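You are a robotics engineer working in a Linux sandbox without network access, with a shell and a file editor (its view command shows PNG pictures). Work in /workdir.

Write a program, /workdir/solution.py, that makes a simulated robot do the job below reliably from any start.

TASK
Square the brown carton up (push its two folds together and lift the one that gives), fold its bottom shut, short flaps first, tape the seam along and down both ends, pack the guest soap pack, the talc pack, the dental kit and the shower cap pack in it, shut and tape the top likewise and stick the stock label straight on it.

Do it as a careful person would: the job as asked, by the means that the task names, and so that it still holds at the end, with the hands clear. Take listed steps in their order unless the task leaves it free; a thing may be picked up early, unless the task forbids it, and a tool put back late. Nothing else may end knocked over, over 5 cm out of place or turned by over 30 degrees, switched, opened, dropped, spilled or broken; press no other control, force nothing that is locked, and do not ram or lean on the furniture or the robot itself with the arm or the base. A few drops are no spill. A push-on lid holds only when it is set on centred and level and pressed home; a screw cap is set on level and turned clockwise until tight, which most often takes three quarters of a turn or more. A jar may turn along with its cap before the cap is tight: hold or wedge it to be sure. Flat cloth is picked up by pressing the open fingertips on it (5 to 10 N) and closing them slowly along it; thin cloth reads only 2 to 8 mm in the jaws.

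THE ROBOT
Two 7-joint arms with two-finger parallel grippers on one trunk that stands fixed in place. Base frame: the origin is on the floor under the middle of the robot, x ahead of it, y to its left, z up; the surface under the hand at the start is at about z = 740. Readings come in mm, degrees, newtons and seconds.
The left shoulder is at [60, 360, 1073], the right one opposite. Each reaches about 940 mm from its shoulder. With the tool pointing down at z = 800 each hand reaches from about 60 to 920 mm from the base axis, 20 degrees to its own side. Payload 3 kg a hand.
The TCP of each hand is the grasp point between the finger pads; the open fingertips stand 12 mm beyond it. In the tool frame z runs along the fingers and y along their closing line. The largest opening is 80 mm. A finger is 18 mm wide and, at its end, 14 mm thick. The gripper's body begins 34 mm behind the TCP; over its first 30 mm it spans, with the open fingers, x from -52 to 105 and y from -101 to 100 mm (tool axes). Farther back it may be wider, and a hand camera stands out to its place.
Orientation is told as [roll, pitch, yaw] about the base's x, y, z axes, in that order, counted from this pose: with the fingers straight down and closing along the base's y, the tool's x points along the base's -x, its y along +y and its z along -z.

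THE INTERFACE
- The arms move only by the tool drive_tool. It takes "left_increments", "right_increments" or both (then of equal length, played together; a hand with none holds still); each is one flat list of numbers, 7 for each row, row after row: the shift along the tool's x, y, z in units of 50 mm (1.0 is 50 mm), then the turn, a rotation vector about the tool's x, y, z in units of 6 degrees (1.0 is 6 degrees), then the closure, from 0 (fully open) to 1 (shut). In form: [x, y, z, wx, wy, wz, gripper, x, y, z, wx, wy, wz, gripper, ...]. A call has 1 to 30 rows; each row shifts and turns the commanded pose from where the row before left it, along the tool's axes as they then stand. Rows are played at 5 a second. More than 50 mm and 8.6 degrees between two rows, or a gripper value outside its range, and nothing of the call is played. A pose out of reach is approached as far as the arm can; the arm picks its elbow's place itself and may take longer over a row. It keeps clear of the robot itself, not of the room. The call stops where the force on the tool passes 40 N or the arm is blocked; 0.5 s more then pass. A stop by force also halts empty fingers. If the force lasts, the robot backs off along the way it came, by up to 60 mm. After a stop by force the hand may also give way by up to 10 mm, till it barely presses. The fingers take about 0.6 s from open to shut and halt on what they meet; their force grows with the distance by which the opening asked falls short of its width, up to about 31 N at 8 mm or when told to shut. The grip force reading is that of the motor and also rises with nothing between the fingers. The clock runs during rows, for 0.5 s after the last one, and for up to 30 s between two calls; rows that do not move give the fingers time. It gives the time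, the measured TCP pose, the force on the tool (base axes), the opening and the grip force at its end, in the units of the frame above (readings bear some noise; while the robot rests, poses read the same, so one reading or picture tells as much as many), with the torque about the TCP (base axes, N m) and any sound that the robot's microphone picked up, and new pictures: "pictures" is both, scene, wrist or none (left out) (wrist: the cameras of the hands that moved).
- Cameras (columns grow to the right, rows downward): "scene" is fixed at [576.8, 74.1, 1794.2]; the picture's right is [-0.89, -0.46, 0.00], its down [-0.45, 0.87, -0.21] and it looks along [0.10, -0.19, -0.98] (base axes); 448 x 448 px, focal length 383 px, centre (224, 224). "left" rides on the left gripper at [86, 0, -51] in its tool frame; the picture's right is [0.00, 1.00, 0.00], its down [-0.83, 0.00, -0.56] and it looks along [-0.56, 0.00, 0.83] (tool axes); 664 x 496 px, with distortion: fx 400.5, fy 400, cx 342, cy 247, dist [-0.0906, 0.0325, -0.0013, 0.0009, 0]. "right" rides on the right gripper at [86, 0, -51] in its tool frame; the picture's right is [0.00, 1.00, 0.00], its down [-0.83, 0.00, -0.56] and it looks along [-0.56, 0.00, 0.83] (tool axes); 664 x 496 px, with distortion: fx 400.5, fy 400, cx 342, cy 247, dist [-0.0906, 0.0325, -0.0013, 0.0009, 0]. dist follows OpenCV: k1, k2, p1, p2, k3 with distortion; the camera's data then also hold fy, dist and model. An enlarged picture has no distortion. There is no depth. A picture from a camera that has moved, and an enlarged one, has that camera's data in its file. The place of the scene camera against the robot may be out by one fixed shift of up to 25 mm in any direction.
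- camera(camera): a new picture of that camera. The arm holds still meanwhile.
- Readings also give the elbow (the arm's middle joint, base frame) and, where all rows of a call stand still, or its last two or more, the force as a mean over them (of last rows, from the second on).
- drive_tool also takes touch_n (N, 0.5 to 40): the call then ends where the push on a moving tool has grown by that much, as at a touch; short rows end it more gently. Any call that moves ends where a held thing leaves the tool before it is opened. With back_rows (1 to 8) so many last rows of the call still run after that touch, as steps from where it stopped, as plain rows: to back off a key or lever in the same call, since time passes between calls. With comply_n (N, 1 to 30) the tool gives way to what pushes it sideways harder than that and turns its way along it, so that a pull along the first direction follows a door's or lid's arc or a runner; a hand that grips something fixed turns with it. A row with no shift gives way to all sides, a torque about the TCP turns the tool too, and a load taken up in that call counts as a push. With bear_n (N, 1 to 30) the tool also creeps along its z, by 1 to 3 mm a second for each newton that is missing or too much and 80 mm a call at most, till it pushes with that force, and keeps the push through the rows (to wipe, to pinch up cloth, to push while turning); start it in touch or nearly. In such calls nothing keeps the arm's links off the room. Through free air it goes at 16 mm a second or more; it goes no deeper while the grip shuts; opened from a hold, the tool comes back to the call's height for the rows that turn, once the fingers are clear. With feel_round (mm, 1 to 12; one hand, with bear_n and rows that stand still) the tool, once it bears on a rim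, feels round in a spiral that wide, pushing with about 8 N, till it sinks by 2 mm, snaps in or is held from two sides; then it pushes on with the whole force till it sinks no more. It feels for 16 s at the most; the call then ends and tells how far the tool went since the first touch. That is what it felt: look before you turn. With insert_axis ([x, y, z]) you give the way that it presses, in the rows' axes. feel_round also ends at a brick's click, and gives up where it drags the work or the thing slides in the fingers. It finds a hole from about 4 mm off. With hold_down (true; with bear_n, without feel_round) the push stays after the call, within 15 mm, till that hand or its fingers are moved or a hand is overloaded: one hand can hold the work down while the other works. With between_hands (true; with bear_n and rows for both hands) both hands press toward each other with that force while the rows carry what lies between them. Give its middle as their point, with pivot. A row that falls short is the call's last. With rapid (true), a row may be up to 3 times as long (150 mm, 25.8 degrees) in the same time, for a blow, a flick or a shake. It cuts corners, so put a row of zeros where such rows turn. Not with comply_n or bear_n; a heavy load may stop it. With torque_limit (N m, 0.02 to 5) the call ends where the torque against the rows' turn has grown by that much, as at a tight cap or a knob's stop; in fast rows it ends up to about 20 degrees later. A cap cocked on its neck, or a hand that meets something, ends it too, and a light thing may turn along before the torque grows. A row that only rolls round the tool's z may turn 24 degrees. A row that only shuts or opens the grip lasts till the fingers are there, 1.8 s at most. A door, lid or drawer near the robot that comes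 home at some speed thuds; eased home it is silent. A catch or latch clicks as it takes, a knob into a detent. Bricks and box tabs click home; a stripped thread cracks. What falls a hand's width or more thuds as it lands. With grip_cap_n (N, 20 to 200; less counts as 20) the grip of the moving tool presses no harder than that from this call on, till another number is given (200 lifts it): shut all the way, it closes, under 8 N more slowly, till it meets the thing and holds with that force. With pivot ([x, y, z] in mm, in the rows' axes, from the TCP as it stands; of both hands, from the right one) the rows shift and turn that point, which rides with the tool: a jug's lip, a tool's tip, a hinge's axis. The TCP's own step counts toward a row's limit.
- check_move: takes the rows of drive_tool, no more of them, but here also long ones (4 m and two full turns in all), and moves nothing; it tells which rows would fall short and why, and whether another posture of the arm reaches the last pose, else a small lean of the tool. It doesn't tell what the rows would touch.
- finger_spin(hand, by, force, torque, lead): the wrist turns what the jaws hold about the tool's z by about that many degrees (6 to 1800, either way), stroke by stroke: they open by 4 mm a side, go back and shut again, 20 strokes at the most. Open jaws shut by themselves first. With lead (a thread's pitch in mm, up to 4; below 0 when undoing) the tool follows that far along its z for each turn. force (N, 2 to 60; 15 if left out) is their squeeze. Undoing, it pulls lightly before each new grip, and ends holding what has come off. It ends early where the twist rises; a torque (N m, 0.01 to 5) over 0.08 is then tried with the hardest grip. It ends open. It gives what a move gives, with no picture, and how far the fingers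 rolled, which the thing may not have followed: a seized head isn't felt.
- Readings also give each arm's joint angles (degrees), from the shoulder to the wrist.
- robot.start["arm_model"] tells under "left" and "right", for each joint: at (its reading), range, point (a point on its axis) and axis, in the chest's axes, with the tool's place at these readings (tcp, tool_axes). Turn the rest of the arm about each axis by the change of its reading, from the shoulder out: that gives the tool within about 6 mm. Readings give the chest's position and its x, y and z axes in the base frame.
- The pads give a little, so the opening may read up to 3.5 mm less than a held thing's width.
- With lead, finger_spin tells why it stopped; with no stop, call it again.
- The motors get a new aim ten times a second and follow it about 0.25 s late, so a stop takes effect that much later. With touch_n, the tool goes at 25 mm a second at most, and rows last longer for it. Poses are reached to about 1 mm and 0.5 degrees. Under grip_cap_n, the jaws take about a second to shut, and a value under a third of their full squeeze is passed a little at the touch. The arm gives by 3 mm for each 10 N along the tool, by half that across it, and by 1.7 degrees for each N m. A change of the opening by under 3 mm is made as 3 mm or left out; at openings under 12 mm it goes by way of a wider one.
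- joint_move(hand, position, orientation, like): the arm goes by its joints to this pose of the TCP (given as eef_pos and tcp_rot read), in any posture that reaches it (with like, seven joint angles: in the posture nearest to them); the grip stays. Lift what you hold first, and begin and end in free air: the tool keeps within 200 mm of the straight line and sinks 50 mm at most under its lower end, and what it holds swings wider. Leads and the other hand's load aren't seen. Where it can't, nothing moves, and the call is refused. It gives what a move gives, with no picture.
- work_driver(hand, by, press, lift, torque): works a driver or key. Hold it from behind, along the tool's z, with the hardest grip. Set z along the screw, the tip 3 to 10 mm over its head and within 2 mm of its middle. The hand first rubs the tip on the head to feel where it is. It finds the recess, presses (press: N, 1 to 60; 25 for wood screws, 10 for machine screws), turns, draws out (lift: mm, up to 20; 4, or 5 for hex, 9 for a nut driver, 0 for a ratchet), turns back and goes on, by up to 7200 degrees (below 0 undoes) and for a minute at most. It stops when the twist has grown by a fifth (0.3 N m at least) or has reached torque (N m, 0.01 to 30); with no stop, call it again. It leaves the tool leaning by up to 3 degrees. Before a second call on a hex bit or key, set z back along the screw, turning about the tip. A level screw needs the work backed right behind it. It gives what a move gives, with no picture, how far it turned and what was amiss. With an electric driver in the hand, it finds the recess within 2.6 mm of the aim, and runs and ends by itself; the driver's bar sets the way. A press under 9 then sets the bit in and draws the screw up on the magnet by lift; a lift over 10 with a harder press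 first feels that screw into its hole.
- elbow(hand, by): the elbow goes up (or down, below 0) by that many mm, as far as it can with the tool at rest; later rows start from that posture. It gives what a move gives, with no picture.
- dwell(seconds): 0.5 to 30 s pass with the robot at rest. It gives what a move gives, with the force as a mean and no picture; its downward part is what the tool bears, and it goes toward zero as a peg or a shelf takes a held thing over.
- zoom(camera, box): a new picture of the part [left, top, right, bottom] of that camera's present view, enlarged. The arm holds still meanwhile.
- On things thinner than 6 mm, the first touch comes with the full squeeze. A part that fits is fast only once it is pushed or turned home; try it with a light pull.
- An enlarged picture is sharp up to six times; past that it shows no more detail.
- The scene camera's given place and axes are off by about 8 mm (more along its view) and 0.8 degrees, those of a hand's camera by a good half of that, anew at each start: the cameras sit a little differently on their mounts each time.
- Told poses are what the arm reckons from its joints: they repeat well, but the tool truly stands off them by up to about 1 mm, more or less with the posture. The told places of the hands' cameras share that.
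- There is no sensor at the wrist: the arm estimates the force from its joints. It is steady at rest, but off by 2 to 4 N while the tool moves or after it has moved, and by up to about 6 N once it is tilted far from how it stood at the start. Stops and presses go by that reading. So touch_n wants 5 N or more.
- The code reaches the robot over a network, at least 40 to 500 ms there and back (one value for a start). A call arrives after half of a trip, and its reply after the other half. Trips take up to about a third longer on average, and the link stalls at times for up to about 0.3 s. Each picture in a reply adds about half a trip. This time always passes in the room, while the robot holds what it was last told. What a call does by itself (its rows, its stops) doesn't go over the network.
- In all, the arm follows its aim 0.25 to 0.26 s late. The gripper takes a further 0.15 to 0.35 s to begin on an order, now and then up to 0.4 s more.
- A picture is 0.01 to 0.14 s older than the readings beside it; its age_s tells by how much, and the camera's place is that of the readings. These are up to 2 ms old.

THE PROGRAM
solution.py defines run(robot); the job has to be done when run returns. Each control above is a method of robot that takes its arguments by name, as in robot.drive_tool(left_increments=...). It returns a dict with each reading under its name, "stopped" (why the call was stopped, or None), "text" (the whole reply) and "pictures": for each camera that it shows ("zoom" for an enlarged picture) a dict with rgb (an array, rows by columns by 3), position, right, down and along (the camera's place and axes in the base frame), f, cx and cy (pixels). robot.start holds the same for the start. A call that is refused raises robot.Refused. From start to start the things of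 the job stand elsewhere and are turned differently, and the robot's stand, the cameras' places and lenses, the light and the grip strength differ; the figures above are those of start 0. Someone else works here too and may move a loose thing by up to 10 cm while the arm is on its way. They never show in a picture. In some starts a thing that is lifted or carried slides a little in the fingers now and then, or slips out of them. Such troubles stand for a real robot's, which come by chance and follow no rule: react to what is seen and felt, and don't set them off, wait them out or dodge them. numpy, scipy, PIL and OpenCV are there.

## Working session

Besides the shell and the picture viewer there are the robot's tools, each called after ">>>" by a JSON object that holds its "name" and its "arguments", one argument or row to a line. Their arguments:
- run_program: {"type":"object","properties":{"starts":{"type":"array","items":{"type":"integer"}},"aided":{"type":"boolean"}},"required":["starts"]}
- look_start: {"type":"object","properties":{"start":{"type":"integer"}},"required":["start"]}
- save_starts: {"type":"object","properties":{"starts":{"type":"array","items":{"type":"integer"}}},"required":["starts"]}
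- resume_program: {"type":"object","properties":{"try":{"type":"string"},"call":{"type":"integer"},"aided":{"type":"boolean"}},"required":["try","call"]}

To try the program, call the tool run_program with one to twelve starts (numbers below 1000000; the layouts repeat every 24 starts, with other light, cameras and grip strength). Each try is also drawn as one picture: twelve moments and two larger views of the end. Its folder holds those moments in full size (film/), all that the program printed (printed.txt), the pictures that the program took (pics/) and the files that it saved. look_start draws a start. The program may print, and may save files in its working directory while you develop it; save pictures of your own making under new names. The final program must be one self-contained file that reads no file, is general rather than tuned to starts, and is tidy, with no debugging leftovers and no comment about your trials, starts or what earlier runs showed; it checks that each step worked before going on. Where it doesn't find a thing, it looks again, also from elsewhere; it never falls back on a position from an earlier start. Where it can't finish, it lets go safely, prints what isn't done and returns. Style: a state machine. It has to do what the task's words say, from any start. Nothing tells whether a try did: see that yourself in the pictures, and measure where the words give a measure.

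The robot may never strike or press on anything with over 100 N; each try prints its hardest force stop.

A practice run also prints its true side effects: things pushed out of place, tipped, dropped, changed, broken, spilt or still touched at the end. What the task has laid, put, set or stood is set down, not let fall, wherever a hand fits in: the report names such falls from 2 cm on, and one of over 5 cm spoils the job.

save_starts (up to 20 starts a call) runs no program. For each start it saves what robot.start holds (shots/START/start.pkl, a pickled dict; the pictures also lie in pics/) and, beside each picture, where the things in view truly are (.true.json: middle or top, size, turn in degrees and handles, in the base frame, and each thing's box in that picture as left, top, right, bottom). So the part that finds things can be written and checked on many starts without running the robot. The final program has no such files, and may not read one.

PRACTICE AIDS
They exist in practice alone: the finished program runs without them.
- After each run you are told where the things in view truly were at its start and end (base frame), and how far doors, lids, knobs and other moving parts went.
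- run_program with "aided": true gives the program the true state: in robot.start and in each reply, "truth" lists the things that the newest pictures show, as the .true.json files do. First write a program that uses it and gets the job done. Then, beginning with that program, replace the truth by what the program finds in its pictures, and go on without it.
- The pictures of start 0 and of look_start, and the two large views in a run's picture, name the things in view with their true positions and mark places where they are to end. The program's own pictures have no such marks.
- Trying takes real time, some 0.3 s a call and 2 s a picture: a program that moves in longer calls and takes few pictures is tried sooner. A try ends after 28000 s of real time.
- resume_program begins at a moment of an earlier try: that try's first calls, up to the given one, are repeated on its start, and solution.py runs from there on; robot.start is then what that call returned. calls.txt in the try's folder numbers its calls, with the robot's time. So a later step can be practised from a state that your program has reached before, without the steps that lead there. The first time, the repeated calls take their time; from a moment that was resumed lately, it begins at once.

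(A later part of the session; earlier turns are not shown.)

View /workdir/dev/m1.png

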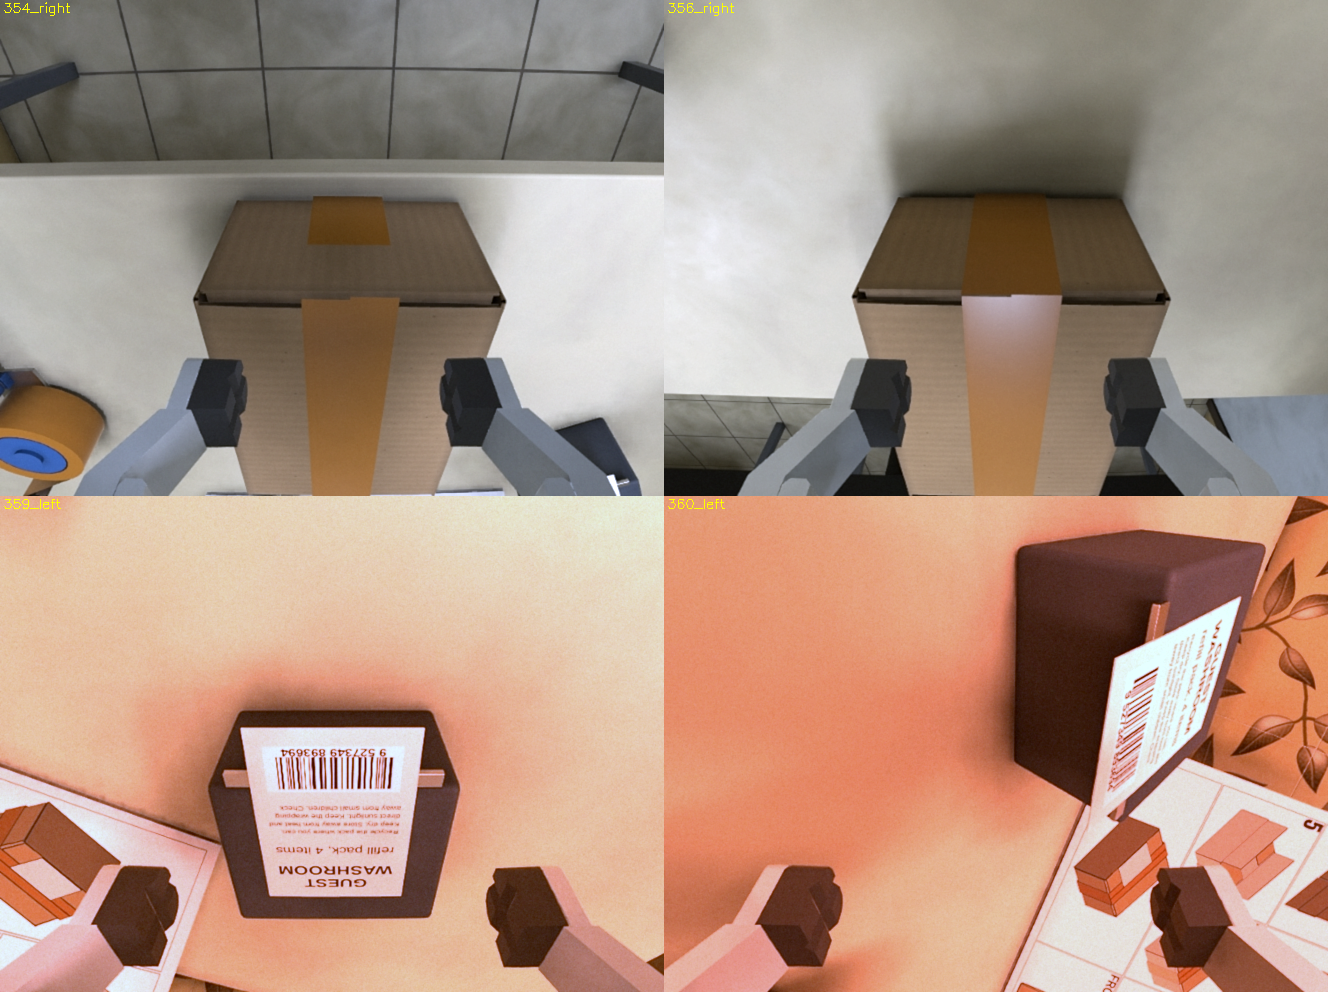

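```bash
cd /workdir; ls; ls dev; cat dev/lib.py; cat dev/dbg.py
```

```text
dev
pics
runs
shots
solution.py
start0
base0.py
dbg.py
e1.py
e10.py
e11.py
e12.py
e13.py
e14.py
e15.py
e16.py
e17.py
e18.py
e19.py
e2.py
e20.py
e21.py
e22.py
e23.py
e24.py
e25.py
e26.py
e27.py
e28.py
e29.py
e3.py
e4.py
e5.py
e6.py
e7.py
e8.py
e9.py
gun.py
kin.py
last.py
lay.py
lib.py
m1.png
m2.png
mk.sh
mont.py
ortho.py
pv.py
r_000_left.png
r_000_right.png
r_000_scene.png
r_001_right.png
r_002_zoom.png
r_003_right.png
r_003_zoom.png
r_004_right.png
r_005_right.png
r_006_right.png
r_008_right.png
r_011_right.png
r_012_left.png
r_013_left.png
r_014_left.png
r_017_left.png
r_018_right.png
r_018_scene.png
r_019_left.png
r_020_left.png
steps.py
vis.py
import math
import numpy as np
import cv2
from scipy.spatial.transform import Rotation as Rot

DOWN = np.diag([-1.0, 1.0, -1.0])
HANDS = ("left", "right")
EX, EY, EZ = np.eye(3)
SIDE = {"left": 1, "right": -1}
SHOULDER = {"left": np.array([60.0, 360, 1073]), "right": np.array([60.0, -360, 1073])}
CAM_AT = np.array([86.0, 0.0, -51.0])


def unit(v):
    v = np.asarray(v, float)
    return v / np.linalg.norm(v)


def turn(axis, degrees):
    return Rot.from_rotvec(unit(axis) * math.radians(degrees)).as_matrix()


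def pose(p, R=np.eye(3)):
    T = np.eye(4)
    T[:3, :3], T[:3, 3] = R, p
    return T


def inv(T):
    return pose(-T[:3, :3].T @ T[:3, 3], T[:3, :3].T)


def apply(T, points):
    return np.asarray(points, float) @ T[:3, :3].T + T[:3, 3]


def shifted(T, d):
    return pose(T[:3, 3] + np.asarray(d, float), T[:3, :3])


def rpy(r, p, y):
    return Rot.from_euler("xyz", [r, p, y], degrees=True).as_matrix() @ DOWN


def to_rpy(R):
    return Rot.from_matrix(R @ DOWN.T).as_euler("xyz", degrees=True)


def axes(z, x):
    """Tool axes with the fingers along z and the camera's side as near to x as may be."""
    z = unit(z)
    x = unit(np.asarray(x, float) - z * np.dot(z, x))
    return np.column_stack([x, np.cross(z, x), z])


def gap(A, B):
    return (np.linalg.norm(A[:3, 3] - B[:3, 3]),
            math.degrees(Rot.from_matrix(A[:3, :3].T @ B[:3, :3]).magnitude()))


def blend(A, B, s):
    rv = Rot.from_matrix(A[:3, :3].T @ B[:3, :3]).as_rotvec()
    return pose(A[:3, 3] + s * (B[:3, 3] - A[:3, 3]), A[:3, :3] @ Rot.from_rotvec(rv * s).as_matrix())


def tilt_and_twist(T, hand):
    """The tool's lean from straight down (a rotation vector) and its twist, unwrapped to suit the last joint."""
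    side = SIDE[hand]
    lean = np.cross(-EZ, T[:3, 2])
    lean = lean / max(np.linalg.norm(lean), 1e-9) * math.acos(np.clip(-T[2, 2], -1, 1))
    flat = Rot.from_rotvec(-lean).as_matrix() @ T[:3, :3] @ DOWN.T
    twist = math.degrees(math.atan2(flat[1, 0], flat[0, 0]))
    wrist = T[:3, 3] - 210 * T[:3, 2] - SHOULDER[hand]
    across = unit([-wrist[1], wrist[0], 0])
    sideways = math.degrees(lean @ np.cross(EZ, across))
    middle = math.degrees(math.atan2(wrist[1], wrist[0])) - 45 * side + sideways
    return lean, middle + (twist - middle + 180) % 360 - 180


def glide(A, B, hand):
    """The way from pose A to pose B, as a function of a share from 0 to 1."""
    (lean_a, twist_a), (lean_b, twist_b) = tilt_and_twist(A, hand), tilt_and_twist(B, hand)
    if gap(A, B)[1] < 30:
        return lambda s: blend(A, B, s)
    return lambda s: pose(A[:3, 3] + s * (B[:3, 3] - A[:3, 3]),
                          Rot.from_rotvec(lean_a + s * (lean_b - lean_a)).as_matrix()
                          @ turn(EZ, twist_a + s * (twist_b - twist_a)) @ DOWN)


def camera_pose(place, target, down):
    """Tool pose that puts the hand's camera at place, looking at target."""
    along = unit(np.asarray(target, float) - place)
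    down = unit(np.asarray(down, float) - along * np.dot(along, down))
    mount = np.column_stack([EY, unit([-0.83, 0, -0.56]), unit([-0.56, 0, 0.83])])
    R = np.column_stack([np.cross(down, along), down, along]) @ mount.T
    return pose(np.asarray(place, float) - R @ CAM_AT, R)


class Arms:
    def __init__(self, robot):
        self.robot = robot
        self.now = robot.start
        self.aim = {h: self.at(h) for h in HANDS}
        self.grip = {h: 0.0 if self.opening(h) > 78 else (1.0 if self.now[h + "_grip_force"] > 10 else 1 - self.opening(h) / 80) for h in HANDS}

    def at(self, hand):
        return pose(self.now[hand + "_eef_pos"], rpy(*self.now[hand + "_tcp_rot"]))

    def opening(self, hand):
        return self.now[hand + "_opening"]

    def force(self, hand):
        return np.array(self.now.get(hand + "_mean force", self.now[hand + "_contact_force"]), float)

    def rows(self, hand, path):
        out, last = [], self.aim[hand]
        for T, closure in path:
            step = inv(last) @ T
            out += list(step[:3, 3] / 50) + list(np.degrees(Rot.from_matrix(step[:3, :3]).as_rotvec()) / 6) + [closure]
            last = T
        return [float(v) for v in out]

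    def play(self, paths, pictures=None, **options):
        n = len(next(iter(paths.values())))
        for first in range(0, n, 30):
            part = {h: p[first:first + 30] for h, p in paths.items()}
            call = {h + "_increments": self.rows(h, p) for h, p in part.items()}
            if pictures and first + 30 >= n:
                call["pictures"] = pictures
            self.now = self.robot.drive_tool(**call, **options)
            short = "hand out of reach" in self.now["text"]
            for h, p in part.items():
                self.aim[h], self.grip[h] = p[-1]
                if self.now["stopped"] or "bear_n" in options or "comply_n" in options or short:
                    self.aim[h] = self.at(h)
            if self.now["stopped"] or short:
                break
        return self.now

    def go(self, left=None, right=None, step=40.0, spin=8.0, grip=None, rest=0, **options):
        goals = {h: (g if isinstance(g, list) else [g]) for h, g in zip(HANDS, (left, right)) if g is not None}
        grip = grip or {}
        paths = {h: [] for h in goals}
        last = {h: self.aim[h] for h in goals}
        for k in range(max(len(g) for g in goals.values())):
            to = {h: g[min(k, len(g) - 1)] for h, g in goals.items()}
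            ways = {h: glide(last[h], to[h], h) for h in goals}
            parts = [gap(way(i / 6), way((i + 1) / 6)) for way in ways.values() for i in range(6)]
            n = max(1, *(math.ceil(6 * max(d / step, a / spin) - 1e-6) for d, a in parts))
            for h in goals:
                paths[h] += [(ways[h]((i + 1) / n), grip.get(h, self.grip[h])) for i in range(n)]
            last = to
        for h in goals:
            paths[h] += [paths[h][-1]] * rest
        return self.play(paths, **options)

    def jaws(self, hand, width, rest=2, **options):
        return self.go(**{hand: self.aim[hand]}, grip={hand: 1 - width / 80}, rest=rest, **options)
np.set_printoptions(precision=1, suppress=True, linewidth=200)
def st(a, tag='', hands=HANDS):
    s=f"[{tag}] t={a.now['time_s']}"
    for h in hands:
        s+=f" {h[0].upper()}: p={np.array(a.now[h+'_eef_pos'])} e={a.at(h)[:3,3]-a.aim[h][:3,3]} F={a.force(h)} o={a.opening(h)}"
    if a.now['stopped']: s+=' STOP '+str(a.now['stopped'])[:90]
    print(s)
def truth(r): return {t['name'].replace('brown carton ',''):t for t in r.get('truth',[])}
def cst(r):
    T=truth(r); s='   '
    for n,t in T.items():
        if 'now' in t: s+=f"{''.join(w[:2] for w in n.split())}={t['now']:g} "
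    if 'brown carton' in T:
        t=T['brown carton']; s+=f"C={t['centre']} yaw={t['yaw']} tilt={t['tilt']}"
    print(s)
_play=Arms.play
def _p(self,paths,pictures=None,**o):
    want={h:p[-1][0] for h,p in paths.items()}
    r=_play(self,paths,pictures,**o)
    extra=[l for l in r['text'].split('\n') if not l.startswith(('time_s','left_','right_','chest','left joints','right joints','stopped in row','stops so far','hardest press'))]
    if extra: print('     TEXT',' / '.join(extra)[:300])
    for h in want:
        d,g=gap(want[h],self.at(h))
        if h+' hand out of reach' in r['text']: print('     SHORT',h,round(d),round(g),r[h+'_joint angles'])
    return r
Arms.play=_p
def wall(r):
    T=truth(r); t=T.get('left wall') or T.get('right wall') or {}
    c=T.get('brown carton',{})
    print('      wall',t.get('now'),'back',T.get('back wall',{}).get('now'),c.get('centre'),c.get('yaw'),c.get('tilt'))
sin=lambda d: math.sin(math.radians(d)); cos=lambda d: math.cos(math.radians(d))
def names(r): print('     things:',[ (t['name'],t.get('centre'),t.get('size')) for t in r.get('truth',[]) if 'tape' in t['name']])
def flaps(r):
    T=truth(r); s='      '
    for n,t in sorted(T.items()):
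        if 'now' in t: s+=f"{''.join(w[0] for w in n.split())}={t['now']:g} "
    c=T.get('brown carton',{}); print(s,c.get('centre'),c.get('yaw'),c.get('tilt'))
_play2=Arms.play
def _p2(self,paths,pictures=None,**o):
    r=_play2(self,paths,pictures,**o)
    if STRICT and ('out of reach' in r['text'] or (r['stopped'] and 'touch_n' not in o)): print('ABORT',r['stopped']); raise SystemExit
    return r
STRICT=True
Arms.play=_p2
```

```bash
cd /workdir; cat dev/gun.py dev/steps.py; cat dev/mk.sh; cat dev/kin.py; cat dev/vis.py; cat dev/last.py
```

```text
ROLLER=np.array([141,-50,0.])
H=pose([-32,-17.5,2],DOWN)
def gun(x,z,psi,y=-170):
    R=np.c_[[cos(psi),0,-sin(psi)],[sin(psi),0,cos(psi)],[0,-1,0]]
    return pose(np.array([x,y,z])-R@ROLLER,R)@H
def tq(a,tag):
    n=a.now; print(f"{tag:>10} F={a.force('right')} Ty={n['right_torque'][1]:.2f} e={a.at('right')[:3,3]-a.aim['right'][:3,3]} o={a.opening('right')} LF={a.force('left')}", n['stopped'] or '')
def pressed(x,z,t,psi,F):
    """roller centre x,z; surface normal at angle t from +x toward +z"""
    n=np.array([cos(t),sin(t)]); s=np.array([cos(psi+10.7),-sin(psi+10.7)]); p=np.array([s[1],-s[0]])
    d=(np.outer(s,s)/3+np.outer(p,p)/.75)@n*F
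    return gun(x-d[0],z-d[1],psi)
SZ={'guest soap pack':(84,54,32),'talc pack':(88,48,34),'dental kit':(125,36,28),'shower cap pack':(70,50,28)}
def packs(r): print('     ',[(t['name'][:6],t['centre'],t['yaw'],t['tilt']) for t in r['truth'] if t['name'] in SZ])
def short(a,O,first,to):
    O=np.array(O,float)
    def hand(h,ang,rho,off=12):
        n=-EY*SIDE[h]
        t=np.interp(ang,[135,165],[25,12])
        R=axes(n*sin(t)-EZ*cos(t),-EX)
        tip=np.array([0,47*np.sign(R[:,1]@n),8])
        p=O-110*n+rho*(n*sin(ang)+EZ*cos(ang))+off*(-n*cos(ang)+EZ*sin(ang))
        return pose(p-R@tip,R)
    rho=lambda t: np.interp(t,[-40,0,60,90,135],[68,58,48,42,36])
    a.go(**{h:shifted(hand(h,first,68,25),[0,SIDE[h]*10,100]) for h in HANDS},grip={'left':0,'right':0})
    a.go(**{h:hand(h,first,68,25) for h in HANDS},step=25); st(a,'ready')
    last=first
    for t in to:
        a.go(**{h:[hand(h,s,rho(s)) for s in np.linspace(last,t,7)[1:]] for h in HANDS},step=10,rest=3,pictures='scene'); st(a,t); flaps(a.now); last=t
    a.go(**{h:[hand(h,s,rho(s)) for s in np.linspace(last,40,7)[1:]] for h in HANDS},step=15); 
    a.go(**{h:shifted(a.aim[h],[0,SIDE[h]*60,130]) for h in HANDS},pictures='scene'); flaps(a.now)
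def long(a,O,first,to):
    O=np.array(O,float)
    def hand(h,ang,rho,off):
        n=-EY*SIDE[h]; t=40
        R=axes(n*sin(t)-EZ*cos(t),-n-EZ*.5)
        p=O-75*n+rho*(n*sin(ang)+EZ*cos(ang))+off*(-n*cos(ang)+EZ*sin(ang))
        return pose(p-R@[0,0,4],R)
    a.go(**{h:[shifted(hand(h,first,68,25),[0,SIDE[h]*25,100]),shifted(hand(h,first,68,25),[0,SIDE[h]*25,0])] for h in HANDS},grip={'left':.2,'right':.2}); st(a,'in')
    last=first
    for t in to:
        a.go(**{h:[hand(h,s,np.interp(s,[-40,0,80],[68,62,45]),14) for s in np.linspace(last,t,7)[1:]] for h in HANDS},step=12,rest=3,pictures='scene'); st(a,t); flaps(a.now); last=t
    a.go(**{h:[hand(h,s,50,14) for s in (70,50,30,10)] for h in HANDS},step=15,rest=2,pictures='scene'); st(a,'back'); flaps(a.now)
    a.go(**{h:shifted(a.aim[h],[0,SIDE[h]*150,80]) for h in HANDS})
def tape(a,G,cx,cy,Z):
    g=lambda x,z,p: gun(cx+x,Z+z,p,cy)
    def pr(x,z,t,psi,F):
        n=np.array([cos(t),sin(t)]); s=np.array([cos(psi+10.7),-sin(psi+10.7)]); p=np.array([s[1],-s[0]])
        d=(np.outer(s,s)/3+np.outer(p,p)/.75)@n*F
        return g(x-d[0],z-d[1],psi)
    a.go(right=shifted(G@H,[0,0,200]),grip={'right':.3})
    a.go(right=G@H,step=25,rest=2)
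    a.jaws('right',0); st(a,'grasp')
    a.go(right=shifted(G@H,[0,0,280]),step=25)
    a.go(right=[shifted(g(190,110,90),[0,-160,0]),g(170,40,90),g(141,-55,90)],step=30,rest=3); tq(a,'near')
    a.go(right=pr(126.5,-55,0,90,6),step=4,rest=2); tq(a,'on')
    a.go(right=[pr(126.5,z,0,90,6) for z in (-30,-8)],step=5,rest=2); tq(a,'wall')
    a.go(right=[pr(106+20.5*cos(t),-8+20.5*sin(t),t,90-t/9,np.interp(t,[0,45,90],[6,7,11])) for t in range(10,91,10)],step=4,rest=2); tq(a,f'round')
    a.go(right=pr(31,12.5,90,80,11),step=8,rest=2); tq(a,'top')
    R=axes([0,-sin(45),-cos(45)],EY)
    side=lambda z: pose(np.array([cx+21,cy+55,Z+z])-R@[0,0,4],R)
    a.go(left=[shifted(a.aim['left'],[-10,0,40]),shifted(a.aim['left'],[-10,150,80]),shifted(side(39),[0,40,20]),side(24)],grip={'left':0})
    a.go(left=side(5),step=5,rest=2); tq(a,'left on')
    for x,p,F in ((-19,65,9),(-69,48,7),(-106,38,7)):
        a.go(right=pr(x,12.5,90,p,F),step=8,spin=3,rest=2); tq(a,f'top {x}')
    a.go(right=[g(-119,4,36),g(-128,-6,34),g(-129,-19,32)],step=4,spin=3,rest=2); tq(a,'rim')
    for z in (-21,-41,-59):
        a.go(right=pr(-126.5,z,180,32,7),step=5,rest=2); tq(a,f'z {z}')
    for p in (42,46,50,54):
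        r=a.go(right=pr(-126.5-max(0,p-51)*.4,-59,180,p,5),spin=2,rest=2); tq(a,f'psi {p}')
        if 'snap' in r['text']: break
    a.go(right=g(-160,-59,p),step=8,rest=2); tq(a,'away'); print(a.now['right_joint angles'])
    a.go(left=[shifted(a.aim['left'],[0,0,40]),shifted(a.aim['left'],[0,200,100])])
    a.go(right=[g(-170,60,60),shifted(g(-170,100,60),[0,-160,0]),shifted(G@H,[0,0,250])])
    a.go(right=[shifted(G@H,[0,0,30])])
    a.go(right=shifted(G@H,[0,0,0]),step=6,rest=2); st(a,'down')
    a.jaws('right',56); a.go(right=shifted(G@H,[0,0,250]),pictures='scene'); flaps(a.now); names(a.now)
#!/bin/bash
cd /workdir; cat dev/lib.py dev/dbg.py "$@" > solution.py
import pickle, numpy as np, sys
sys.path.insert(0,'/workdir/dev')
from lib import *
_d=pickle.load(open('/workdir/shots/0/start.pkl','rb'))
CH=np.array(_d['chest position'])
class Arm:
    def __init__(s,h):
        m=_d['arm_model'][h]; s.at=np.array(m['at']); s.rng=np.array(m['range']); s.pt=np.array(m['point'])+CH; s.ax=np.array([unit(a) for a in m['axis']])
        U,_,V=np.linalg.svd(np.array(m['tool_axes']).T); s.T0=pose(np.array(m['tcp'])+CH,U@V)
    def fk(s,q):
        T=np.eye(4); P=[];A=[]
        for i in range(7):
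            P.append(apply(T,s.pt[i])); A.append(T[:3,:3]@s.ax[i])
            R=turn(s.ax[i],q[i]-s.at[i]); T=T@pose(s.pt[i]-R@s.pt[i],R)
        return T@s.T0,np.array(P),np.array(A)
    def ik(s,G,q,n=60,null=0.05):
        q=np.array(q,float); mid=s.rng.mean(1); half=(s.rng[:,1]-s.rng[:,0])/2
        for it in range(n):
            T,P,A=s.fk(q)
            e=np.r_[(G[:3,3]-T[:3,3])/300,Rot.from_matrix(G[:3,:3]@T[:3,:3].T).as_rotvec()]
            J=np.r_[np.cross(A,T[:3,3]-P).T/300,A.T]
            Ji=J.T@np.linalg.inv(J@J.T+1e-3*np.eye(6))
            if np.linalg.norm(e)>.3: e*=.3/np.linalg.norm(e)
            g=-((q-mid)/half)**3
            dq=Ji@e+(null if it<n-15 else 0)*(np.eye(7)-np.linalg.pinv(J)@J)@g
            q=np.clip(q+np.degrees(dq),s.rng[:,0],s.rng[:,1]); q[3]=max(q[3],28)
        T,P,A=s.fk(q)
        return q,gap(T,G),P
    def follow(s,path,q=None,show=True):
        q=s.at if q is None else q; T=s.fk(q)[0]; out=[]
        for G in path:
            d,a=gap(T,G); n=int(max(d/60,a/15))+1
            for i in range(n): q,e,P=s.ik(blend(T,G,(i+1)/n),q,n=22 if i<n-1 else 40)
            T=G; out.append((q,e,P))
            if show: print(np.round(q).astype(int),'err %.0f %.0f'%e,'elbow',P[3].round(),'wrist',P[5].round())
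        return out
ARM={h:Arm(h) for h in HANDS}
if __name__=='__main__':
    np.set_printoptions(suppress=True,linewidth=200)
    for h,sg in (('left',1),('right',-1)):
        for x in (450,550,650,750):
            print(h,x)
            ARM[h].follow([pose([x,sg*110,820],axes([0,-sg,0],[-np.sin(r),0,np.cos(r)])) for r in np.radians([90,45,0,-45,-90,0,90,135,180])])
import json, numpy as np, cv2, sys
from PIL import Image
def load(path):
    path=path.replace('.png','')
    d=json.load(open(path+'.json')); d['rgb']=np.array(Image.open(path+'.png').convert('RGB'))
    return d
def project(c,P):
    P=np.asarray(P,float)-np.array(c['position'])
    x,y,z=P@np.array(c['right']),P@np.array(c['down']),P@np.array(c['along'])
    x,y=x/z,y/z
    if c.get('dist') is not None:
        k1,k2,p1,p2,k3=c['dist']; r=x*x+y*y; g=1+r*(k1+r*(k2+r*k3))
        x,y=x*g+2*p1*x*y+p2*(r+2*x*x), y*g+p1*(r+2*y*y)+2*p2*x*y
    return np.stack([c['f']*x+c['cx'],c.get('fy',c['f'])*y+c['cy']],-1)
def rect(c,o,u,v,ur,vr,s=3,grid=10):
    us=np.arange(ur[0]*s,ur[1]*s)/s; vs=np.arange(vr[1]*s,vr[0]*s,-1)/s
    U,V=np.meshgrid(us,vs)
    P=np.array(o)+U[...,None]*np.array(u)+V[...,None]*np.array(v)
    q=(project(c,P)-0.5).astype(np.float32)
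    im=cv2.remap(c['rgb'],q[...,0],q[...,1],cv2.INTER_CUBIC)
    ov=im.copy()
    for a in range(int(np.ceil(ur[0]/grid))*grid,ur[1],grid):
        x=int((a-ur[0])*s); cv2.line(ov,(x,0),(x,im.shape[0]),(0,255,255) if a%(5*grid) else (255,0,0),1)
    for a in range(int(np.ceil(vr[0]/grid))*grid,vr[1],grid):
        y=int((vr[1]-a)*s); cv2.line(ov,(0,y),(im.shape[1],y),(0,255,255) if a%(5*grid) else (255,0,0),1)
    im=cv2.addWeighted(im,.75,ov,.25,0)
    for a in range(int(np.ceil(ur[0]/grid/2))*grid*2,ur[1],grid*2): cv2.putText(im,str(a),(int((a-ur[0])*s)-8,10),0,.35,(255,255,0))
    for a in range(int(np.ceil(vr[0]/grid/2))*grid*2,vr[1],grid*2): cv2.putText(im,str(a),(0,int((vr[1]-a)*s)+4),0,.35,(255,255,0))
    return im
def tile(ims,cols):
    h=max(i.shape[0] for i in ims); w=max(i.shape[1] for i in ims)
    rows=(len(ims)+cols-1)//cols; M=np.zeros((rows*h,cols*w,3),np.uint8)
    for k,i in enumerate(ims): M[k//cols*h:k//cols*h+i.shape[0],k%cols*w:k%cols*w+i.shape[1]]=i
    return M
def save(im,p): Image.fromarray(im).save(p)
# usage: last.py run n cols [crop l t r b scale for scene]
from vis import *
import glob,sys
run=sorted(glob.glob(f'/workdir/runs/{sys.argv[1]}*'))[-1]; n=int(sys.argv[2]); cols=int(sys.argv[3])
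fs=sorted(glob.glob(run+'/pics/*.png'),key=lambda f:(int(f.split('/')[-1].split('_')[0]),f))[-n:]
ims=[]
for f in fs:
    c=load(f); im=c['rgb']
    if 'scene' in f:
        if len(sys.argv)>4:
            l,t,r,b=map(int,sys.argv[4:8]); im=im[t:b,l:r]
        s=496/im.shape[0]; im=cv2.resize(im,None,fx=s,fy=s,interpolation=cv2.INTER_CUBIC)
    else:
        g=im.astype(float); g=g/np.percentile(g.reshape(-1,3),97,axis=0)*230; im=g.clip(0,255).astype(np.uint8)
    im=np.ascontiguousarray(im); cv2.putText(im,f.split('/')[-1][:-4],(3,12),0,.45,(255,255,0)); ims.append(im)
save(tile(ims,cols),'/workdir/dev/m1.png')
```

```bash
cd /workdir; for e in 8 9 10 12 13 14 15; do echo "#### e$e"; cat dev/e$e.py; done
```

```text
#### e8
def run(robot):
    a=Arms(robot)
    c=truth(robot.start)['brown carton']
    C0=pose([*c['centre'][:2],740.],turn(EZ,c['yaw']))
    C=pose([570,-150,740.],turn(EZ,-90))
    H=lambda z: pose([60,0,z],axes(-EZ,-EY))
    a.go(right=C0@H(120),grip={'right':0})
    a.go(right=C0@H(28)); a.go(right=C0@H(17),step=4,rest=2); st(a,'press')
    a.go(right=C@H(17),step=10,spin=2,rest=2); st(a,'dragged')
    a.go(right=C@H(120),pictures='scene'); wall(a.now)
    c=truth(a.now)['brown carton']
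    u=turn(EZ,c['yaw'])@EX; v=np.cross(EZ,u); O=np.array([*c['centre'][:2],740.])
    P=lambda uu,vv,z: O+uu*u+vv*v+z*EZ
    def tipL(uu,z,t=0):
        R=axes(-EZ*cos(t)+u*sin(t),-u)
        low=9*abs(R[2,0])
        p=P(uu,0,z+2*low)-R@np.array([-9,0,12.5]); return pose(p,R)
    def tipR(uu,z,t=0):
        R=axes(-EZ*cos(t)-u*sin(t),u)
        return pose(P(uu,0,z)-R@np.array([-9,0,12.5]),R)
    a.go(left=shifted(tipL(-116,1,0),[0,0,120]),right=shifted(tipR(270,1),[0,0,120]),grip={'left':.45,'right':.45})
    a.go(left=tipL(-116,1.5,0),right=tipR(270,1.5),step=25,rest=2); st(a,'down')
    a.go(left=tipL(-110+12,1.5),right=tipR(260-13,1.5),step=4,rest=4); st(a,'squeeze')
    def both(th):
        k=np.interp(th,[0,8,25,90],[1,1,.25,.1])
        return tipL(-110+12*k,1.5,np.interp(th,[15,45],[0,27])),tipR(110+150*cos(th)-13*k+3*sin(th),1.5+150*sin(th)-np.interp(th,[0,30,90],[0,0,20]))
    last=0
    for th in [8,25,45,60,78]:
        L,R=zip(*[both(t) for t in np.linspace(last,th,8)[1:]]); last=th
        a.go(left=list(L),right=list(R),rest=2); st(a,th)
    wall(robot.camera(camera='scene'))
    a.go(left=shifted(a.aim['left'],-u*15),step=5,rest=2,pictures='scene'); st(a,'left off'); wall(a.now)
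    top=lambda th,d: pose(P(-70+150*cos(th),0,5+2+150*sin(th)+12.5-d),axes(-EZ,-u))
    a.go(left=[shifted(a.aim['left'],[0,0,190]),top(78,-25)],grip={'left':.2})
    a.go(left=top(78,3),step=5,rest=2,pictures='scene'); st(a,'on top'); wall(a.now)
#### e9
def run(robot):
    a=Arms(robot)
    u=turn(EZ,-88)@EX; v=np.cross(EZ,u); O=np.array([570,-146,740.])
    P=lambda uu,vv,z: O+uu*u+vv*v+z*EZ
    R=axes(-EZ,u)
    def hook(th,d):
        return pose(P(110+150*cos(th)+4+9,0,6+150*sin(th)-34-d),R)
    st(a,'start')
    for d in [-14,-10,-6,-3,0,3,6]:
        a.go(right=hook(80,d),step=5,rest=2); st(a,d)
    wall(robot.camera(camera='scene'))
    L0=a.aim['left']
    for th in [90,100,110,120,135,150]:
        a.go(right=[hook(t,6) for t in np.linspace(th-10,th,5)[1:]],left=shifted(L0,-u*max(0,-12+75/math.tan(math.radians(180-th))+25)+EZ*max(0,th-110)*2),step=10,rest=2,pictures='scene'); st(a,th); wall(a.now)
    for th in [135,120,105,90]:
        a.go(right=[hook(t,0) for t in np.linspace(th+15,th,5)[1:]],step=10,rest=2,pictures='scene'); st(a,th); wall(a.now)
    a.go(right=shifted(a.aim['right'],u*30+EZ*80),step=10,rest=2,pictures='scene'); wall(a.now)
    robot.dwell(seconds=20); wall(robot.camera(camera='scene'))
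#### e10
def run(robot):
    a=Arms(robot)
    u=turn(EZ,-89)@EX; v=np.cross(EZ,u); O=np.array([568,-98,819.])
    def pair(O,r,d):
        x=turn(u,-r)@EZ
        return dict(left=pose(O-u*(114+12+d),axes(u,x)),right=pose(O+u*(114+12+d),axes(-u,x)))
    a.go(left=shifted(a.aim['left'],[0,20,100]),right=shifted(a.aim['right'],[0,0,10]),grip={'left':.4,'right':.4})
    a.go(**pair(O+[0,0,120],0,30)); st(a,'above')
    a.go(**pair(O,0,10),rest=2,pictures='scene'); st(a,'beside'); flaps(a.now)
    for d in (0,-2,-4):
        a.go(**pair(O,0,d),step=4,rest=2); st(a,d)
    O2=np.array([580,-170,900.])
    a.go(**pair(O+[0,0,80],0,-4),step=15,rest=2,pictures='scene'); st(a,'lifted'); flaps(a.now)
    a.go(**pair(O2,90,-4),step=15,spin=6,rest=2,pictures='scene'); st(a,'turned'); flaps(a.now)
    for z in (872,868,866):
        O2[2]=z; a.go(**pair(O2,90,-4),step=8,rest=2); st(a,z)
    a.go(**pair(O2,90,25),step=8,rest=2,pictures='scene'); st(a,'free'); flaps(a.now)
    a.go(**pair(O2+[0,0,220],90,60),pictures='scene'); st(a,'free'); flaps(a.now)
    for t in a.now['truth']:
        if 'flap' in t['name'] or 'wall' in t['name']: print(t['name'],t['centre'],t['pivot'])
#### e12
def run(robot):
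    a=Arms(robot)
    u=turn(EZ,-89)@EX; O=np.array([580,-170,913.])
    def hand(h,ang,rho,off=12):
        n=u if h=='left' else -u
        R=axes(n*sin(25)-EZ*cos(25),-np.cross(EZ,u))
        tip=np.array([0,47*np.sign(R[:,1]@n),8])
        p=O-110*n+rho*(n*sin(ang)+EZ*cos(ang))+off*(-n*cos(ang)+EZ*sin(ang))
        return pose(p-R@tip,R)
    rho=lambda t: np.interp(t,[0,60,90,135],[58,48,42,36])
    a.go(**{h:shifted(a.aim[h],[0,SIDE[h]*60,0]) for h in HANDS})
    a.go(**{h:hand(h,0,90,90) for h in HANDS},grip={'left':0,'right':0})
    a.go(**{h:hand(h,0,58,25) for h in HANDS}); st(a,'ready')
    last=0
    for t in (0,20,45,70,90,110,125,135,145):
        a.go(**{h:[hand(h,s,rho(s)) for s in np.linspace(last,t,5)[1:]] for h in HANDS},step=10,rest=3,pictures='scene'); st(a,t); flaps(a.now); last=t
    a.go(**{h:[hand(h,s,rho(s)) for s in (120,100,80,60,40)] for h in HANDS},step=15,rest=3,pictures='scene'); st(a,'back'); flaps(a.now)
    robot.dwell(seconds=10); flaps(robot.camera(camera='scene'))
#### e13
def run(robot):
    a=Arms(robot)
    u=turn(EZ,-89)@EX; O=np.array([580,-170,913.])
    def hand(h,ang,rho,off=12):
        n=u if h=='left' else -u
        t=np.interp(ang,[135,165],[25,12])
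        R=axes(n*sin(t)-EZ*cos(t),-np.cross(EZ,u))
        tip=np.array([0,47*np.sign(R[:,1]@n),8])
        p=O-110*n+rho*(n*sin(ang)+EZ*cos(ang))+off*(-n*cos(ang)+EZ*sin(ang))
        return pose(p-R@tip,R)
    rho=lambda t: np.interp(t,[0,60,90,135],[58,48,42,36])
    last=145
    for t in (155,162,170,178):
        a.go(**{h:[hand(h,s,rho(s)) for s in np.linspace(last,t,5)[1:]] for h in HANDS},step=10,rest=3,pictures='scene'); st(a,t); flaps(a.now); last=t
    a.go(**{h:[hand(h,s,rho(s)) for s in (160,140,120,100,80,60,40)] for h in HANDS},step=15,rest=3,pictures='scene'); st(a,'back'); flaps(a.now)
    a.go(**{h:shifted(a.aim[h],[0,SIDE[h]*60,100]) for h in HANDS},pictures='both'); flaps(a.now)
#### e14
def run(robot):
    a=Arms(robot)
    C=pose([580,-170,740],turn(EZ,-89)); C2=pose([600,-170,740],turn(EZ,-180))
    H=pose([0,77,236],axes(-EZ,EX))
    a.go(left=pose([560,200,1050],DOWN),right=shifted(C@H,[0,0,70]),grip={'right':.5})
    a.go(right=C@H,step=20); a.jaws('right',0); st(a,'pinched')
    a.go(right=[blend(C,C2,s)@H for s in np.linspace(0,1,13)[1:]],rest=2); st(a,'turned')
    a.jaws('right',40); a.go(right=shifted(a.aim['right'],[0,0,70]),pictures='scene'); flaps(a.now)
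    O=np.array([600,-170,917.])
    def hand(h,ang,rho,off):
        n=-EY*SIDE[h]
        R=axes(-EZ,n)
        p=O-75*n+rho*(n*sin(ang)+EZ*cos(ang))+off*(-n*cos(ang)+EZ*sin(ang))
        return pose(p-R@[0,0,6],axes(-EZ,-n))
    a.go(**{h:hand(h,0,120,-20) for h in HANDS},grip={'left':.5,'right':.5}); st(a,'above')
    a.go(**{h:hand(h,0,60,-20) for h in HANDS},step=20); st(a,'in')
    last=0
    for t in (-20,-45,-70,-90,-110):
        a.go(**{h:[hand(h,s,60,-9) for s in np.linspace(last,t,5)[1:]] for h in HANDS},step=10,rest=3,pictures='scene'); st(a,t); flaps(a.now); last=t
        if a.now['stopped']: break
    a.go(**{h:[hand(h,s,60,-12) for s in np.linspace(last,0,8)[1:]] for h in HANDS},step=15,rest=3,pictures='scene'); st(a,'back'); flaps(a.now)
#### e15
def run(robot):
    a=Arms(robot)
    O=np.array([600,-170,917.])
    def hand(h,ang,rho,off):
        n=-EY*SIDE[h]; t=np.interp(ang,[-57,30],[40,40])
        R=axes(n*sin(t)-EZ*cos(t),-n-EZ*.5)
        p=O-75*n+rho*(n*sin(ang)+EZ*cos(ang))+off*(-n*cos(ang)+EZ*sin(ang))
        return pose(p-R@[0,0,4],R)
    a.go(**{h:[hand(h,0,130,80),hand(h,0,62,25)] for h in HANDS},grip={'left':.2,'right':.2}); st(a,'in')
    last=0
    for t in (45,88):
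        a.go(**{h:[hand(h,s,np.interp(s,[0,80],[62,45]),14) for s in np.linspace(last,t,7)[1:]] for h in HANDS},step=12,rest=3,pictures='scene'); st(a,t); flaps(a.now); last=t
    def back(): a.go(**{h:[hand(h,s,50,14) for s in (70,50,30,10)] for h in HANDS},step=15,rest=2,pictures='scene'); st(a,'back'); flaps(a.now)
    back()
    a.go(**{h:[hand(h,s,45,14) for s in (30,50,70,88)] for h in HANDS},step=12,rest=2)
    robot.dwell(seconds=30); flaps(robot.camera(camera='scene'))
    back()
    a.go(**{h:shifted(a.aim[h],[0,SIDE[h]*150,80]) for h in HANDS})
    R=axes([sin(20),0,-cos(20)],-EX)
    hold=lambda z: pose(np.array([515,-170,z])-R@[0,0,9],R)
    a.go(left=hold(1010),grip={'left':.2})
    for z,g in ((960,.25),(940,.4),(930,.5),(924,.5),(920,.5)):
        a.go(left=hold(z),grip={'left':g},step=8,rest=2,pictures='scene'); st(a,z,['left']); flaps(a.now)
```

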